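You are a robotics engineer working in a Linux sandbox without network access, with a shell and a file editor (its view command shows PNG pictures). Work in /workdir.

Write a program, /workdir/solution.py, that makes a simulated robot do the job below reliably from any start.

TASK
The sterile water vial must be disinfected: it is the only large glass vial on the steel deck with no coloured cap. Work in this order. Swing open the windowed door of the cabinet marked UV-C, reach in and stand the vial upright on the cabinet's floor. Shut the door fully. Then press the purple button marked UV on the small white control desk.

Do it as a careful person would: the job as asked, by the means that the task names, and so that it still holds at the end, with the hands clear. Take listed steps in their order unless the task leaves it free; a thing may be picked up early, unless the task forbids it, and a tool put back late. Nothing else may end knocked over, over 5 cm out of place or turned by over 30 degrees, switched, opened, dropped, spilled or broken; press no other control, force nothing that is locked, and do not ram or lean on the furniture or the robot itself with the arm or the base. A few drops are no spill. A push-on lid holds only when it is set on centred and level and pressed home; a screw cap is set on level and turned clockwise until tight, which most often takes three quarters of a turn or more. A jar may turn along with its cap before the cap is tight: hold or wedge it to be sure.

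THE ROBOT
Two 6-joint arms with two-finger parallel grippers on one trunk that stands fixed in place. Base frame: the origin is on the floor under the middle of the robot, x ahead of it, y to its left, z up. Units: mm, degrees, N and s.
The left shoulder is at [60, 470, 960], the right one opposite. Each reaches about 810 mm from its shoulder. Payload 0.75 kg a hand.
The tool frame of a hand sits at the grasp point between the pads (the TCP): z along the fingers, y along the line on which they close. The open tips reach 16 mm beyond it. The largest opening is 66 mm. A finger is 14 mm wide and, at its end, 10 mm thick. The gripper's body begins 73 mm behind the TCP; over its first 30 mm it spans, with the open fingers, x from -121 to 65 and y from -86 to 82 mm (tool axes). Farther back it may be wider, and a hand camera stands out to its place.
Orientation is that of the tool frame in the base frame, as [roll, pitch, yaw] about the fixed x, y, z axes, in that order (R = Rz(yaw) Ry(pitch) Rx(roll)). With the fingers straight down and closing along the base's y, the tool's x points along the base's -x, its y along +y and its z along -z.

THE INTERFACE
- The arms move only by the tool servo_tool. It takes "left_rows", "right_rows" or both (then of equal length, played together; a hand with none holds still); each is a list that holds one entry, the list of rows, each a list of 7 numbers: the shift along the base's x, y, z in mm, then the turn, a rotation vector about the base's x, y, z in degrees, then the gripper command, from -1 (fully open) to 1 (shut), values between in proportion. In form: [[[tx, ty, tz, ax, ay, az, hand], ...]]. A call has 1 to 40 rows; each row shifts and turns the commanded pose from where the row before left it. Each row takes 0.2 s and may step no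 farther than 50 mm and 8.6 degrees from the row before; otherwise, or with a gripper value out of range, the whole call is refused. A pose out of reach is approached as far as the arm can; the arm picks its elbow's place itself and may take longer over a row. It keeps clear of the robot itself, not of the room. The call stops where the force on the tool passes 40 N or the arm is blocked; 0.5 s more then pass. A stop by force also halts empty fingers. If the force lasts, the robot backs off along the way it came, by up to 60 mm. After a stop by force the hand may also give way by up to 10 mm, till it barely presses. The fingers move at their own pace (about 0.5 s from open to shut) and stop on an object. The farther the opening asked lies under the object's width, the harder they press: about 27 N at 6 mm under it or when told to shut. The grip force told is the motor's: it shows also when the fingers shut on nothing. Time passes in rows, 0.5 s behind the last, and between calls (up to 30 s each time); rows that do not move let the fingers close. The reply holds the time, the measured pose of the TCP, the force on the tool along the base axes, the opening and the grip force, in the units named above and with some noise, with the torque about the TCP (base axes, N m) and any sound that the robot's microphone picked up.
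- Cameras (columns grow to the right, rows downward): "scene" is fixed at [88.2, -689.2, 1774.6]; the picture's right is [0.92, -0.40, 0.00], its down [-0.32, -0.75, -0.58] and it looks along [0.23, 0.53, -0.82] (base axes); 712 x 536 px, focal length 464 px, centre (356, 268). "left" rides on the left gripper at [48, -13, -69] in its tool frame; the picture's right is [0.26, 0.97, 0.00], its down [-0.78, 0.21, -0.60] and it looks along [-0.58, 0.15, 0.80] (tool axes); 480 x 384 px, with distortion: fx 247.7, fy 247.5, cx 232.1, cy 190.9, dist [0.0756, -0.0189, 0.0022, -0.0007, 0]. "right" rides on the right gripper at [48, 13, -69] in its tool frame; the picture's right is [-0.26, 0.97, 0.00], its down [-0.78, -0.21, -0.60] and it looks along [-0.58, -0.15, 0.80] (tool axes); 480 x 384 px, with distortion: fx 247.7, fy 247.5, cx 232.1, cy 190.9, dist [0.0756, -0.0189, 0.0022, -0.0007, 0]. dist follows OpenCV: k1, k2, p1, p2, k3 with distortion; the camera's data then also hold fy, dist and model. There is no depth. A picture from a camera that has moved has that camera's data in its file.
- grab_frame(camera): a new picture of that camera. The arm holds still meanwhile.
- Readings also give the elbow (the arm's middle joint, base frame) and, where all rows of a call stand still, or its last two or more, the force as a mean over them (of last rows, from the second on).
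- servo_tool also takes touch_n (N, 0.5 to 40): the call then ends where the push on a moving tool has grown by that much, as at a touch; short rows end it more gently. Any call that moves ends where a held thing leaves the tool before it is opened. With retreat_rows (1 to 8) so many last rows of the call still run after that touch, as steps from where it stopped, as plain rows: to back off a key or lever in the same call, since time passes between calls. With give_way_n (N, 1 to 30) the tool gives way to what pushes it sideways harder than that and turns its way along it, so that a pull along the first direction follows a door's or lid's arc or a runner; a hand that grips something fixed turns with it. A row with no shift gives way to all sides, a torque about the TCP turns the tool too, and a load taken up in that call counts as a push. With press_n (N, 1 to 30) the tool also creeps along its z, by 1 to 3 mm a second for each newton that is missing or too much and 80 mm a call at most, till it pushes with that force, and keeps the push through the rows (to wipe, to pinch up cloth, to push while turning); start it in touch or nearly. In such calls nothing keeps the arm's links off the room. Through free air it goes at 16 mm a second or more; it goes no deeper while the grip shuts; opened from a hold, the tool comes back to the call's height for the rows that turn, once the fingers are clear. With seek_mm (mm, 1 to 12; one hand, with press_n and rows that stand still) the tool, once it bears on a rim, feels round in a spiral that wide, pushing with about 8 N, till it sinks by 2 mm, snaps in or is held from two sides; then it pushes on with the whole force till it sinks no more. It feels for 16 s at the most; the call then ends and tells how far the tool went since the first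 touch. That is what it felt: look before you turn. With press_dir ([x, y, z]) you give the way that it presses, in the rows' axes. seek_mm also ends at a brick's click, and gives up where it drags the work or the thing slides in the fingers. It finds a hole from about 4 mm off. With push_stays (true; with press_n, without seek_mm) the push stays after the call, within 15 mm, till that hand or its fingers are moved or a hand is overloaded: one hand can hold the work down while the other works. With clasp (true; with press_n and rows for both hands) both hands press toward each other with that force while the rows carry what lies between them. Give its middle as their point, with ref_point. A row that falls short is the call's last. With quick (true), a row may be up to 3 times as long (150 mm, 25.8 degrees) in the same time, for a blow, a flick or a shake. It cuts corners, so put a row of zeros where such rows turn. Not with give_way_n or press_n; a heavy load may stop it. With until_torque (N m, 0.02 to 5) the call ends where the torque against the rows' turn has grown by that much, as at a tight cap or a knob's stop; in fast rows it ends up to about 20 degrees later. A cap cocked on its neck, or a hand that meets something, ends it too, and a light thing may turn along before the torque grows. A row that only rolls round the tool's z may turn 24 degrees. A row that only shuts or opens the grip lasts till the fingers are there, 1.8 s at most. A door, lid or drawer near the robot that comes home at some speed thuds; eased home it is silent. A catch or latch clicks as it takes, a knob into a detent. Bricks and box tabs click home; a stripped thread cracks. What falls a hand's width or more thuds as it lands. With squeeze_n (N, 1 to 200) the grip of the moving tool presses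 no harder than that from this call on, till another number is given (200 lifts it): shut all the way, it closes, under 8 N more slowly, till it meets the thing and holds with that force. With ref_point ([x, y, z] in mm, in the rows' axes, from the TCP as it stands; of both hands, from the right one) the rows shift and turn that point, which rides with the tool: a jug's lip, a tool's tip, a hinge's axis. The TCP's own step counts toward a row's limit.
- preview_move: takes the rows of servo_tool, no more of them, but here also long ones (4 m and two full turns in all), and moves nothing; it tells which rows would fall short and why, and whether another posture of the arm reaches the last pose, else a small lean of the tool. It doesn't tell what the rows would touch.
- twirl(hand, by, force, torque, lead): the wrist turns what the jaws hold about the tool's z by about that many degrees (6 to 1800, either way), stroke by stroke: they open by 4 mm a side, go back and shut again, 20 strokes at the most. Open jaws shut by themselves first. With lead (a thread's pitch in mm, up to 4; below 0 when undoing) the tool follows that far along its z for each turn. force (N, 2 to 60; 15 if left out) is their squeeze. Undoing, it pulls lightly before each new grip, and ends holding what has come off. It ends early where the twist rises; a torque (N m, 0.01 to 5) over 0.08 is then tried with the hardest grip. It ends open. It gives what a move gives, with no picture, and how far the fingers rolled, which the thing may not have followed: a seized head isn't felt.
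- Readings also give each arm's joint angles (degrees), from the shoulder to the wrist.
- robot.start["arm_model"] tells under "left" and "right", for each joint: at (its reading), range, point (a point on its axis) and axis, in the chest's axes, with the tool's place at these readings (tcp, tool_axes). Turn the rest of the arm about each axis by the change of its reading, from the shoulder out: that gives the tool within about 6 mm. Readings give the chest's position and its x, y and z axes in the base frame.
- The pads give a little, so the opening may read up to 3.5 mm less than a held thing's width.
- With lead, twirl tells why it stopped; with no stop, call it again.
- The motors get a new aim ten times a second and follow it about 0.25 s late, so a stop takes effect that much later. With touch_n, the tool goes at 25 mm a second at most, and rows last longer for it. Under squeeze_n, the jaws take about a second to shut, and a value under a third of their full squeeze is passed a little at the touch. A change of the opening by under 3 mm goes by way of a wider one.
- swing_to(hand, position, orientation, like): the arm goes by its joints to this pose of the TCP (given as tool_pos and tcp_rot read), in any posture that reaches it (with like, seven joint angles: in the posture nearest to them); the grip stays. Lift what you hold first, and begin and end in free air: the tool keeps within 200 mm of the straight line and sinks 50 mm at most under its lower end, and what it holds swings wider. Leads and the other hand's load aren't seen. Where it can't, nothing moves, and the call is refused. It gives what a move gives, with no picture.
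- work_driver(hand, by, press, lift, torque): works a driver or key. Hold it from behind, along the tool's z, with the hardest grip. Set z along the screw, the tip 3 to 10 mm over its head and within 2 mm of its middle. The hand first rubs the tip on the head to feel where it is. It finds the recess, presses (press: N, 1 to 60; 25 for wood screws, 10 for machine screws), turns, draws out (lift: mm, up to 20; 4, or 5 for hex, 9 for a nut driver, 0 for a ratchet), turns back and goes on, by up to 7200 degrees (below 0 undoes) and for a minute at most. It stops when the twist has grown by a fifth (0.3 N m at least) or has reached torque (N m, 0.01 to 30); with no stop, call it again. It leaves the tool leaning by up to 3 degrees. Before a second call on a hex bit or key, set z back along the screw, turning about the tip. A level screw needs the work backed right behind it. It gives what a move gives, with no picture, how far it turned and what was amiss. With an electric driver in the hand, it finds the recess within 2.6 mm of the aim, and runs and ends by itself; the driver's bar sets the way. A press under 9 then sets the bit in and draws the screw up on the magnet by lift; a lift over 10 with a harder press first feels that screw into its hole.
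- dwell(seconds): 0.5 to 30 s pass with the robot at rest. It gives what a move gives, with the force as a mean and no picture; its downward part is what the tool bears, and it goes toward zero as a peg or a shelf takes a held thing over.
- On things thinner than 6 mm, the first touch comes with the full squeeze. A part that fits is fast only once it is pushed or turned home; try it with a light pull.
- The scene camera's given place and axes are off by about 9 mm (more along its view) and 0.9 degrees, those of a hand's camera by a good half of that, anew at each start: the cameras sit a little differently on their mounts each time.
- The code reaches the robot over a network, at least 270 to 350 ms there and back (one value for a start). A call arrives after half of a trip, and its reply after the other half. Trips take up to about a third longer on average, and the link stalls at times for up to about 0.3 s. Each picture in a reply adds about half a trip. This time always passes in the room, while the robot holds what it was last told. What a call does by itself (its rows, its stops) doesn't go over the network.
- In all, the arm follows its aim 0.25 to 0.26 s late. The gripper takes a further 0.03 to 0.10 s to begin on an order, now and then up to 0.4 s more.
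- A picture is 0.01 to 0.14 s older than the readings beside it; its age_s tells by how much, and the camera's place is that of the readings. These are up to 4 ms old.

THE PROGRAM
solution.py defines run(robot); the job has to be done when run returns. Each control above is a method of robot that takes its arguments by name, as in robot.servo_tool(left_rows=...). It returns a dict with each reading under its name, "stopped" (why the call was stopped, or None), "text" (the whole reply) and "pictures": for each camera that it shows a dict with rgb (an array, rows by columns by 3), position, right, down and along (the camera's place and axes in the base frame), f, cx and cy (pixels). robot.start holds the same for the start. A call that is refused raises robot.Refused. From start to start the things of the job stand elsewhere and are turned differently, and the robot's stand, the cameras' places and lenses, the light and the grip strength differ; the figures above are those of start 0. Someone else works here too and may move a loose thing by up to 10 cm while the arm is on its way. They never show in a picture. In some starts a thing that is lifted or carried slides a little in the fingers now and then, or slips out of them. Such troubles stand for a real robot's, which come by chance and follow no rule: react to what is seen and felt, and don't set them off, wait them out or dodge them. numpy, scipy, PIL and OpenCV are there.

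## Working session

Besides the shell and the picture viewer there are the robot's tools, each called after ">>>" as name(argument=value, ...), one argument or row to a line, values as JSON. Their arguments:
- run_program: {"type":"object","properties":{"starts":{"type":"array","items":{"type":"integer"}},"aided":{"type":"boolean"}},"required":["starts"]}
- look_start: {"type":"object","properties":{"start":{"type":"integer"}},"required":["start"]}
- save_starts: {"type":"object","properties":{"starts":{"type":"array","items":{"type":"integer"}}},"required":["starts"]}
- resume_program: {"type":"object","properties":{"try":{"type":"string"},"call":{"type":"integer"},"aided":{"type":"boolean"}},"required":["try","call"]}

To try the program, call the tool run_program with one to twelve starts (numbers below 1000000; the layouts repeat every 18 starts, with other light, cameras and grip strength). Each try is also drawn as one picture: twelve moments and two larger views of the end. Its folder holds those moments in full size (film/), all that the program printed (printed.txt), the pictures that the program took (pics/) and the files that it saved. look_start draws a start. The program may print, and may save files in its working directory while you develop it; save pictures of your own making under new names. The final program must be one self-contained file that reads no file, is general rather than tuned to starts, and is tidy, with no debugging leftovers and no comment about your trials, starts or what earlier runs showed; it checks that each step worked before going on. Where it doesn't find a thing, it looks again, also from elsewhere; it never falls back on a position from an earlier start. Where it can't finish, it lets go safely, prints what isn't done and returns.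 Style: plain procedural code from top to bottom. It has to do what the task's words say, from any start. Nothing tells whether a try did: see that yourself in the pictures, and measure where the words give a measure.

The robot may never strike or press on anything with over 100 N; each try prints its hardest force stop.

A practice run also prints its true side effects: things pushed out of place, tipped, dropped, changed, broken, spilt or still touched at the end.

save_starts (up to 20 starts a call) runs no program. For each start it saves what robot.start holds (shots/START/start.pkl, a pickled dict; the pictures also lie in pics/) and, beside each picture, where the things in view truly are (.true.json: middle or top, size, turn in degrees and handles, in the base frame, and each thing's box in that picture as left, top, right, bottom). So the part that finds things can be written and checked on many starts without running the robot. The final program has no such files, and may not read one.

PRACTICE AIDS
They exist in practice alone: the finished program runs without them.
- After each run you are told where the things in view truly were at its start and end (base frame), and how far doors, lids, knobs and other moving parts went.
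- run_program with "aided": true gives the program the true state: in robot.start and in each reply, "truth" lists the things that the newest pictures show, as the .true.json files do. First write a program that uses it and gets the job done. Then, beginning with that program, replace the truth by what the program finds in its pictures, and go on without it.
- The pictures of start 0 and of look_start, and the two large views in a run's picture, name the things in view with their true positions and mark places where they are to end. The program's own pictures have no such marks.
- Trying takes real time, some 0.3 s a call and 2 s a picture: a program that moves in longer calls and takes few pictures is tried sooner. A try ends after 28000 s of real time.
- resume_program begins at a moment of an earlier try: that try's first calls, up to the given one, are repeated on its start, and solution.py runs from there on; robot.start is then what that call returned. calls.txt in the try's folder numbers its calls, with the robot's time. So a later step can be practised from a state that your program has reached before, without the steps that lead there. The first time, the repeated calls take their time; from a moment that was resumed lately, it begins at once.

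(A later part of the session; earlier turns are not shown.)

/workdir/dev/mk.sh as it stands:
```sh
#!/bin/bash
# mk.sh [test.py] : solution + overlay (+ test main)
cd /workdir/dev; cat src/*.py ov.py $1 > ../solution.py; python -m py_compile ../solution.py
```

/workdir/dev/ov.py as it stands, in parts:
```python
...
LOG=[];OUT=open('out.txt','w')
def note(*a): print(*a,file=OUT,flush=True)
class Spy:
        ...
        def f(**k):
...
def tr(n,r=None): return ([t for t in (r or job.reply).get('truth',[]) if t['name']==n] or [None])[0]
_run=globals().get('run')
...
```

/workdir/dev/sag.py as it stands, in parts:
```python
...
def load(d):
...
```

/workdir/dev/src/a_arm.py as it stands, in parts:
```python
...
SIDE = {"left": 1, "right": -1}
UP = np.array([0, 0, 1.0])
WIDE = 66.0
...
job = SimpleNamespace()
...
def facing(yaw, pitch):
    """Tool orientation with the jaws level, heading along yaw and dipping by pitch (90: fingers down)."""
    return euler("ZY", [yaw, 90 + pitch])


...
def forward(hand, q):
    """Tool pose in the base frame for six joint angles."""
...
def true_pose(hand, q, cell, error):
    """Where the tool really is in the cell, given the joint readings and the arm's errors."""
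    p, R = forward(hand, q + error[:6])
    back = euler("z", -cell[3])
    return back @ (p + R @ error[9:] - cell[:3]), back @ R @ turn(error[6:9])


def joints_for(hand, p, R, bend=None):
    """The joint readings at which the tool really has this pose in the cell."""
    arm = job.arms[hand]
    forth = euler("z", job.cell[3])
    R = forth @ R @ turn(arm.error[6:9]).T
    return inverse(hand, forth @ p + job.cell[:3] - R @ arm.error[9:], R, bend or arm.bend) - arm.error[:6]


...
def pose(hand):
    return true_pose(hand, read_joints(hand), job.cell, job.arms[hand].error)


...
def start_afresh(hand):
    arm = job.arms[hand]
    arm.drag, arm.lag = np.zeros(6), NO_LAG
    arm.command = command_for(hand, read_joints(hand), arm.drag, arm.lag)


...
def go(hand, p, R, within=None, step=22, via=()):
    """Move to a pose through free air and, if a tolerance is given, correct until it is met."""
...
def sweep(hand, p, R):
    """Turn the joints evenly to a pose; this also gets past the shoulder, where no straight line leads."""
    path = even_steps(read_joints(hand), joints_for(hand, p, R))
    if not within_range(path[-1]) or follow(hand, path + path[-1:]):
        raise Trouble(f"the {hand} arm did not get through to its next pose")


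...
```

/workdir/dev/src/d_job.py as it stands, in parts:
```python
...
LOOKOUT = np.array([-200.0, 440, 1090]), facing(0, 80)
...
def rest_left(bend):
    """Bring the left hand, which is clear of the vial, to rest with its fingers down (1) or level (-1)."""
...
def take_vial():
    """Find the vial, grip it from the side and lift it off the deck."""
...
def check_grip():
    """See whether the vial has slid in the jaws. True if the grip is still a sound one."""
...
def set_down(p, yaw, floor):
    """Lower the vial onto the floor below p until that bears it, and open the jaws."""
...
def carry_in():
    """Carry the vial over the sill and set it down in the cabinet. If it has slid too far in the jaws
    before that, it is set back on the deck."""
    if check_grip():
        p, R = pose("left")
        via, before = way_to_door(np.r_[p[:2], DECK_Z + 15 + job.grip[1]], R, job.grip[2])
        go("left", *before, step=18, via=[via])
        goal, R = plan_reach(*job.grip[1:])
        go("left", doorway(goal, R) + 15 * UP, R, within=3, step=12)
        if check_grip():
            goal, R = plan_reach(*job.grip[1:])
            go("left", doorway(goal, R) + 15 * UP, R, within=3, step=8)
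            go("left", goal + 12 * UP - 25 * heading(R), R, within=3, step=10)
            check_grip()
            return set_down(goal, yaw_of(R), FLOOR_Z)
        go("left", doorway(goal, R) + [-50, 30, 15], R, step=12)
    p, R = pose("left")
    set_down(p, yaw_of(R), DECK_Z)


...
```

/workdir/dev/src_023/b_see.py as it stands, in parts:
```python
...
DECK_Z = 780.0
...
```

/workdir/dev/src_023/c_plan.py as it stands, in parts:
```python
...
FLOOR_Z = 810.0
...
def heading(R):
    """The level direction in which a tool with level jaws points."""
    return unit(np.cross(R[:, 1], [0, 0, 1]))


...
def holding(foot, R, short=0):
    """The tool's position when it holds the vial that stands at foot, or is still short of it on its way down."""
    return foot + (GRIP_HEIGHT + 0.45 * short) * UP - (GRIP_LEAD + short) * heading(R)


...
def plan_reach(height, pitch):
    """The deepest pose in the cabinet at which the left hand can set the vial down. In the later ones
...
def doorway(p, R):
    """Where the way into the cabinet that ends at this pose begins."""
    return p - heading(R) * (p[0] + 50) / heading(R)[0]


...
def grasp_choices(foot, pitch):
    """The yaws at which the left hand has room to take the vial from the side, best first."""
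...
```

```bash
cd /workdir/dev; cat > mv.py <<'E'
import pickle,glob,sys,numpy as np
for d in sorted(sum([glob.glob(a) for a in sys.argv[1:]],[])):
    try: LOG=pickle.load(open(d+'/log.pkl','rb'))
    except Exception: continue
    first={};out={}
    for i,e in enumerate(LOG):
        for t in e[2].get('truth',[]) if isinstance(e[2],dict) else []:
            n=t['name']
            if 'centre' not in t or 'door' in n or n=='flip cap': continue
            c=np.array(t['centre'],float)
            if n not in first: first[n]=c
            elif np.linalg.norm(c-first[n])>6 and n not in out: out[n]=(i,e[3]['tag'][-22:],(c-first[n]).round().tolist())
    print(d[8:],{k:v for k,v in out.items() if not(k=='sterile water vial' and 'check_grip' in v[1])})
E
python mv.py '../runs/01[89]*' '../runs/02*' | grep -v '{}$' | cut -c1-260; python - <<'E'
import json
for s in range(18):
    t={x['name']:x for x in json.load(open(f'/workdir/shots/{s}/pics/000_scene.true.json'))['things']}
    v=t.get('sterile water vial');d=t['ultraviolet cabinet door']
    print(s,v and v['centre'],d['pivot'])
E
```

```text
018_start107 {'sterile water vial': (52, 'al_inside<take_vial<go', [-1.0, 2.0, 13.0])}
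018_start17 {'sterile water vial': (52, 'al_inside<take_vial<go', [0.0, 2.0, 13.0])}
018_start2011 {'sterile water vial': (54, 'al_inside<take_vial<go', [0.0, 3.0, 11.0])}
018_start208 {'sterile water vial': (51, 'ide<take_vial<set_jaws', [-7.0, -38.0, 0.0])}
018_start30012 {'sterile water vial': (59, 'al_inside<take_vial<go', [-2.0, 1.0, 14.0])}
018_start309 {'sterile water vial': (60, 'al_inside<take_vial<go', [-2.0, 2.0, 16.0])}
018_start400013 {'sterile water vial': (51, 'al_inside<take_vial<go', [-1.0, 3.0, 13.0])}
021_start1010 {'sterile water vial': (65, 'al_inside<take_vial<go', [-3.0, 3.0, 10.0])}
021_start208 {'sterile water vial': (57, 'al_inside<take_vial<go', [-4.0, 1.0, 12.0])}
021_start22 {'sterile water vial': (58, 'al_inside<take_vial<go', [-2.0, 4.0, 12.0])}
021_start502 {'sterile water vial': (58, 'al_inside<take_vial<go', [-1.0, 4.0, 14.0])}
021_start506 {'sterile water vial': (56, 'al_inside<take_vial<go', [-1.0, 6.0, 9.0])}
021_start514 {'sterile water vial': (56, 'al_inside<take_vial<go', [-1.0, 0.0, 13.0])}
021_start7003 {'sterile water vial': (57, 'al_inside<take_vial<go', [-1.0, -1.0, 16.0])}
021_start7005 {'sterile water vial': (55, 'al_inside<take_vial<go', [-3.0, 2.0, 15.0])}
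022_start90001 {'sterile water vial': (53, 'al_inside<take_vial<go', [0.0, 0.0, 16.0])}
022_start90002 {'sterile water vial': (53, 'al_inside<take_vial<go', [-2.0, 3.0, 11.0])}
022_start90003 {'sterile water vial': (51, 'al_inside<take_vial<go', [-2.0, 3.0, 16.0])}
022_start90004 {'sterile water vial': (62, 'side<carry_in<set_down', [0.0, 3.0, 10.0])}
022_start90005 {'sterile water vial': (54, 'al_inside<take_vial<go', [-2.0, 3.0, 16.0])}
022_start90006 {'sterile water vial': (56, 'al_inside<take_vial<go', [-1.0, 4.0, 14.0])}
022_start90007 {'sterile water vial': (50, 'al_inside<take_vial<go', [-2.0, 3.0, 10.0])}
022_start90008 {'sterile water vial': (54, 'al_inside<take_vial<go', [2.0, 0.0, 15.0])}
022_start90009 {'sterile water vial': (56, 'al_inside<take_vial<go', [-1.0, 1.0, 14.0])}
022_start90010 {'sterile water vial': (60, 'al_inside<take_vial<go', [-3.0, 0.0, 14.0])}
023_start120001 {'sterile water vial': (53, 'al_inside<take_vial<go', [-1.0, 1.0, 10.0])}
023_start120002 {'sterile water vial': (53, 'al_inside<take_vial<go', [-5.0, 0.0, 13.0])}
023_start120003 {'sterile water vial': (60, 'al_inside<take_vial<go', [-5.0, 0.0, 15.0])}
023_start120004 {'sterile water vial': (56, 'al_inside<take_vial<go', [-1.0, 1.0, 14.0])}
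023_start120005 {'sterile water vial': (55, 'al_inside<take_vial<go', [-1.0, 5.0, 13.0])}
023_start120006 {'sterile water vial': (53, 'al_inside<take_vial<go', [-1.0, 3.0, 15.0])}
023_start120007 {'sterile water vial': (53, 'al_inside<take_vial<go', [-1.0, -1.0, 16.0])}
023_start120008 {'sterile water vial': (52, 'al_inside<take_vial<go', [0.0, 4.0, 11.0])}
023_start120009 {'sterile water vial': (60, 'al_inside<take_vial<go', [-2.0, 0.0, 14.0])}
023_start120010 {'sterile water vial': (58, 'al_inside<take_vial<go', [-2.0, 2.0, 13.0])}
023_start120011 {'sterile water vial': (51, 'al_inside<take_vial<go', [-1.0, 1.0, 16.0])}
023_start120012 {'sterile water vial': (55, 'al_inside<take_vial<go', [-1.0, 1.0, 14.0])}
0 [446.0, 392.0, 833.0] [494.0, -185.0, 0.0]
1 [277.0, 303.0, 833.0] [494.0, -135.0, 0.0]
2 [439.0, 251.0, 833.0] [544.0, -235.0, 0.0]
3 [376.0, 460.0, 833.0] [494.0, -135.0, 0.0]
4 [446.0, 241.0, 833.0] [494.0, -285.0, 0.0]
5 [337.0, 431.0, 833.0] [494.0, -185.0, 0.0]
6 [407.0, 402.0, 833.0] [494.0, -135.0, 0.0]
7 [418.0, 237.0, 833.0] [494.0, -185.0, 0.0]
8 [297.0, 225.0, 833.0] [494.0, -185.0, 0.0]
9 [422.0, 336.0, 833.0] [544.0, -235.0, 0.0]
10 [301.0, 167.0, 833.0] [494.0, -185.0, 0.0]
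11 [347.0, 162.0, 833.0] [544.0, -235.0, 0.0]
12 [355.0, 323.0, 833.0] [494.0, -185.0, 0.0]
13 [360.0, 124.0, 833.0] [494.0, -285.0, 0.0]
14 [320.0, 153.0, 833.0] [544.0, -235.0, 0.0]
15 [327.0, 169.0, 833.0] [544.0, -235.0, 0.0]
16 [382.0, 304.0, 833.0] [494.0, -285.0, 0.0]
17 [431.0, 382.0, 833.0] [544.0, -235.0, 0.0]
```

```bash
cd /workdir/dev; cat > mock.py <<'E'
import glob,sys,pickle,traceback
exec(''.join(open(f).read() for f in sorted(glob.glob('/workdir/dev/src/*.py'))))
np.set_printoptions(precision=1,suppress=True,linewidth=170)
W=SimpleNamespace()
def setq(hand,q):
    p,R=forward(hand,q);job.reply[hand+'_tool_pos']=p;job.reply[hand+'_tcp_rot']=Rotation.from_matrix(R).as_euler('xyz',degrees=True)
    job.reply[hand+'_joint angles']=np.insert(q,2,0)
def follow(hand,path,learn=True):
    if len(path)==0: return
    for q in path:
        W.minb[hand]=min(W.minb[hand],(round(abs(q[4])),W.step));W.mine[hand]=min(W.mine[hand],(round(q[2]),W.step))
    setq(hand,path[-1]);p,R=pose(hand)
    if hand=='left' and job.arms[hand].holding:
        floor=FLOOR_Z if p[0]>0 else DECK_Z
        if p[2]-58<floor: p[2]=floor+58;setq(hand,joints_for(hand,p,R))
        W.foot=p+6*heading(R)-58*UP
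    elif hand=='left' and job.arms[hand].width==22 and p[2]<860 and (W.foot-p)@heading(R)<35: W.foot=np.r_[(p+35*heading(R))[:2],FLOOR_Z]
    if hand=='left' and job.arms[hand].width==0 and not job.arms[hand].holding and not learn: job.clicks+=1;W.glow=3
class Rb:
    Refused=KeyError
    def swing_to(s,hand,position,orientation,like): setq(hand,np.delete(like,2));job.reply['stopped']=None;return job.reply
def set_jaws(hand,width):
    a=job.arms[hand];a.width=width;p=pose(hand)[0]
    w=width if width or (hand=='left' and W.step=='press_uv') else 47.5 if hand=='left' else 9
    job.reply[hand+'_grip_width']=w;a.holding=w if w>width+5 else 0;return w
look=lambda h:None;calibrate=lambda *a:True;in_reach=lambda *a:True;cap_is_bare=lambda *a:True
vial_on_deck=lambda v:(W.foot.copy(),.6);vial_near=lambda v,f,r:(W.foot.copy(),.5);vial_in_hand=lambda v:(job.grip.copy(),.5)
see_door_angle=lambda v,e:0;window_glow=lambda v:W.glow
def trial(hinge,foot,rng,es=1):
    job.robot=Rb();job.reply={};job.cell=np.array([*hinge,0,0.]);job.door_open=False;job.clicks=0;job.arms={}
    W.foot=np.array([*foot,780.]);W.glow=1;W.minb={h:(99,'') for h in SIDE};W.mine={h:(199,'') for h in SIDE}
    for h,q in (('left',[38.8,.6,79.7,.1,100.5,38.6]),('right',[-32.5,2.3,91.2,0,88.4,-32.6])):
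        job.arms[h]=SimpleNamespace(bend=1,width=WIDE,holding=0,error=es*rng.normal(size=12)*np.r_[2,.7,.7,5,1.2,2.5,[.3]*3,[1.5]*3]);setq(h,np.array(q));job.reply[h+'_grip_width']=66;start_afresh(h)
    def find_cell():
        for p, yaw, pitch in (((-200, 420, 1090), 0, 80), ((-200, 330, 1040), -20, 50), ((-160, 250, 1000), -15, 45)): go("left", p, facing(yaw, pitch))
        go("left", *LOOKOUT)
    for st in (find_cell,face_door,clear_doorway,open_door,stand_vial_inside,shut_door,press_uv):
        W.step=st.__name__
        try: st()
        except Trouble as t:
            fr=[f.name for f in traceback.extract_tb(t.__traceback__)][1:];ln=[f.lineno for f in traceback.extract_tb(t.__traceback__) if f.name not in('go','glide')][-1]
            return '<'.join(f for f in fr if f not in('go','glide'))+f':{ln}'
    return 'ok'
if __name__=='__main__':
    from collections import Counter
    rng=np.random.default_rng(0)
    for hx in eval(sys.argv[1]):
        for hy in eval(sys.argv[2]):
            c=Counter();xs=[];mb=[];me=[]
            for k in range(int(sys.argv[3])):
                r=trial((hx,hy),(rng.uniform(-230,-45),rng.uniform(345,620)),rng);c[r]+=1
                if r=='ok': xs.append(W.foot[0]);mb+=[(*W.minb[h],h[0]) for h in SIDE];me+=[(*W.mine[h],h[0]) for h in SIDE]
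            print(hx,hy,dict(c),'x',round(min(xs,default=0)),'bend',min(mb,default=0),'elbow',min(me,default=0),flush=True)
E
python mock.py '(444,494)' 'range(-85,-340,-50)' 10 > /tmp/a.txt & python mock.py '(544,594)' 'range(-85,-340,-50)' 10 > /tmp/b.txt; wait; cat /tmp/a.txt /tmp/b.txt
```

```text
444 -85 {'open_door<take_handle:992': 10} x 0 bend 0 elbow 0
444 -135 {'ok': 10} x 86 bend (25, 'face_door', 'r') elbow (56, 'open_door', 'r')
444 -185 {'ok': 10} x 86 bend (23, 'face_door', 'r') elbow (63, 'stand_vial_inside', 'l')
444 -235 {'ok': 10} x 86 bend (23, 'face_door', 'r') elbow (42, 'stand_vial_inside', 'l')
444 -285 {'ok': 9, 'stand_vial_inside<take_vial<close_in<plan_grasp:925': 1} x 80 bend (18, 'stand_vial_inside', 'l') elbow (41, 'stand_vial_inside', 'l')
444 -335 {'stand_vial_inside<take_vial<close_in<plan_grasp<way_to_door<plan_reach:880': 10} x 0 bend 0 elbow 0
494 -85 {'open_door<take_handle:991': 10} x 0 bend 0 elbow 0
494 -135 {'ok': 10} x 86 bend (24, 'face_door', 'r') elbow (47, 'open_door', 'r')
494 -185 {'ok': 10} x 86 bend (23, 'face_door', 'r') elbow (51, 'stand_vial_inside', 'l')
494 -235 {'ok': 10} x 90 bend (23, 'face_door', 'r') elbow (52, 'stand_vial_inside', 'l')
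494 -285 {'ok': 10} x 66 bend (17, 'stand_vial_inside', 'l') elbow (40, 'stand_vial_inside', 'l')
494 -335 {'stand_vial_inside<take_vial<close_in<plan_grasp<way_to_door<plan_reach:880': 10} x 0 bend 0 elbow 0
544 -85 {'open_door<take_handle:988': 7, 'open_door<take_handle:991': 3} x 0 bend 0 elbow 0
544 -135 {'ok': 10} x 86 bend (24, 'face_door', 'r') elbow (32, 'open_door', 'r')
544 -185 {'ok': 10} x 82 bend (21, 'face_door', 'r') elbow (41, 'stand_vial_inside', 'l')
544 -235 {'ok': 10} x 72 bend (20, 'face_door', 'r') elbow (41, 'stand_vial_inside', 'l')
544 -285 {'stand_vial_inside<take_vial<close_in<plan_grasp<way_to_door<plan_reach:880': 10} x 0 bend 0 elbow 0
544 -335 {'stand_vial_inside<take_vial<close_in<plan_grasp<way_to_door<plan_reach:880': 10} x 0 bend 0 elbow 0
594 -85 {'open_door<take_handle:988': 10} x 0 bend 0 elbow 0
594 -135 {'open_door<take_handle:991': 10} x 0 bend 0 elbow 0
594 -185 {'ok': 10} x 81 bend (20, 'face_door', 'r') elbow (40, 'stand_vial_inside', 'l')
594 -235 {'stand_vial_inside<take_vial<close_in<plan_grasp<way_to_door<plan_reach:880': 10} x 0 bend 0 elbow 0
594 -285 {'stand_vial_inside<take_vial<close_in<plan_grasp<way_to_door<plan_reach:880': 10} x 0 bend 0 elbow 0
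594 -335 {'stand_vial_inside<take_vial<close_in<plan_grasp<way_to_door<plan_reach:880': 8, 'clear_doorway<find_vial:1071': 2} x 0 bend 0 elbow 0
```

```bash
cd /workdir/dev; python - <<'E'
p='src/d_job.py';s=open(p).read()
s=s.replace('''        go("left", doorway(goal, R) + 15 * UP, R, within=3, step=12)
        if check_grip():
            goal, R = plan_reach(*job.grip[1:])
            go("left", doorway(goal, R) + 15 * UP, R, within=3, step=8)
            go("left", goal + 12 * UP - 25 * heading(R), R, within=3, step=10)
''','''        go("left", doorway(goal, R) + 24 * UP, R, within=3, step=12)
        if check_grip():
            goal, R = plan_reach(*job.grip[1:])
            go("left", doorway(goal, R) + 24 * UP, R, within=3, step=8)
            go("left", goal + 18 * UP - 25 * heading(R), R, within=3, step=10)
''')
open(p,'w').write(s)
E
cat > u5.py <<'E'
LAY=[(446,392),(277,303),(439,251),(376,460),(446,241),(337,431),(407,402),(418,237),(297,225),(422,336),(301,167),(347,162),(355,323),(360,124),(320,153),(327,169),(382,304),(431,382)]
SLIP=[];OFF=[]
_ra=rows_along
def rows_along(hand,path):
    rows,c,d=_ra(hand,path)
    if SLIP and hand==SLIP[0][2] and job.arms[hand].holding:
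        for i,q in enumerate(path):
            if SLIP[0][0](true_pose(hand,q,job.cell,job.arms[hand].error)[0]):
                for r in rows[i:i+SLIP[0][1]]: r[6]=1-2*(51 if hand=='left' else 40)/66
                note('  > FAKE SLIP',i,len(rows));SLIP.pop(0);break
    return rows,c,d
_fv=find_vial
def find_vial():
    f=_fv()
    if OFF and job.door_open: note('  > FAKE OFFSET',OFF[0]);return f+np.r_[OFF.pop(0),0]
    return f
def relocate(T):
    take_vial();T=np.array([*T,DECK_Z]);p,R=pose('left')
    go('left',p+90*UP,R,step=12)
    yaw=grasp_choices(T,20)[0];R=facing(yaw,20)
    sweep('left',holding(T,R)+130*UP,R);go('left',holding(T,R)+20*UP,R,step=12)
    set_down(holding(T,R),yaw,DECK_Z);rest_left(1);note('  > RELOCATED',T)
_cd=clear_doorway;_svi=stand_vial_inside
def main(robot):
    global clear_doorway,stand_vial_inside
    c=tr('sterile water vial',robot.start)['centre'];k=int(np.argmin([np.hypot(c[0]-x,c[1]-y) for x,y in LAY]))
    sc=SCEN[k];note('  > SCEN',k,sc[0],sc[-1] if sc[0]!='slip' else '')
    if sc[0]=='before': clear_doorway=lambda:(relocate(sc[1]),_cd())
    if sc[0]=='after': stand_vial_inside=lambda:(relocate(sc[1]),_svi())
    if sc[0]=='off': OFF.extend(sc[1])
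    if sc[0]=='slip': SLIP.extend(sc[1])
    _run(robot)
E
cat > sc1.py <<'E'
SCEN={0:('before',(-90,275)),1:('before',(-190,255)),2:('before',(-25,322)),3:('after',(-258,470)),
4:('slip',[(lambda p:p[1]<420,4,'left')]),5:('slip',[(lambda p:p[2]>880 and p[1]<260,4,'left')]),
6:('slip',[(lambda p:p[0]>-25 and p[1]<260,4,'left')]),7:('slip',[(lambda p:p[0]>0 and p[1]<260,4,'left')]),
8:('slip',[(lambda p:p[0]>25 and p[1]<260,4,'left')]),9:('off',[(60,-40),(-20,25)]),
13:('after',(-120,255)),11:('slip',[(lambda p:p[0]<-150,5,'right')])}
E
cat u5.py sc1.py > /tmp/u.py; ./mk.sh /tmp/u.py; python -c "print([130014+k for k in (0,1,2,3,4,5,6,7,8,9,11,13)],130014%18)"
```

```text
[130014, 130015, 130016, 130017, 130018, 130019, 130020, 130021, 130022, 130023, 130025, 130027] 0
```

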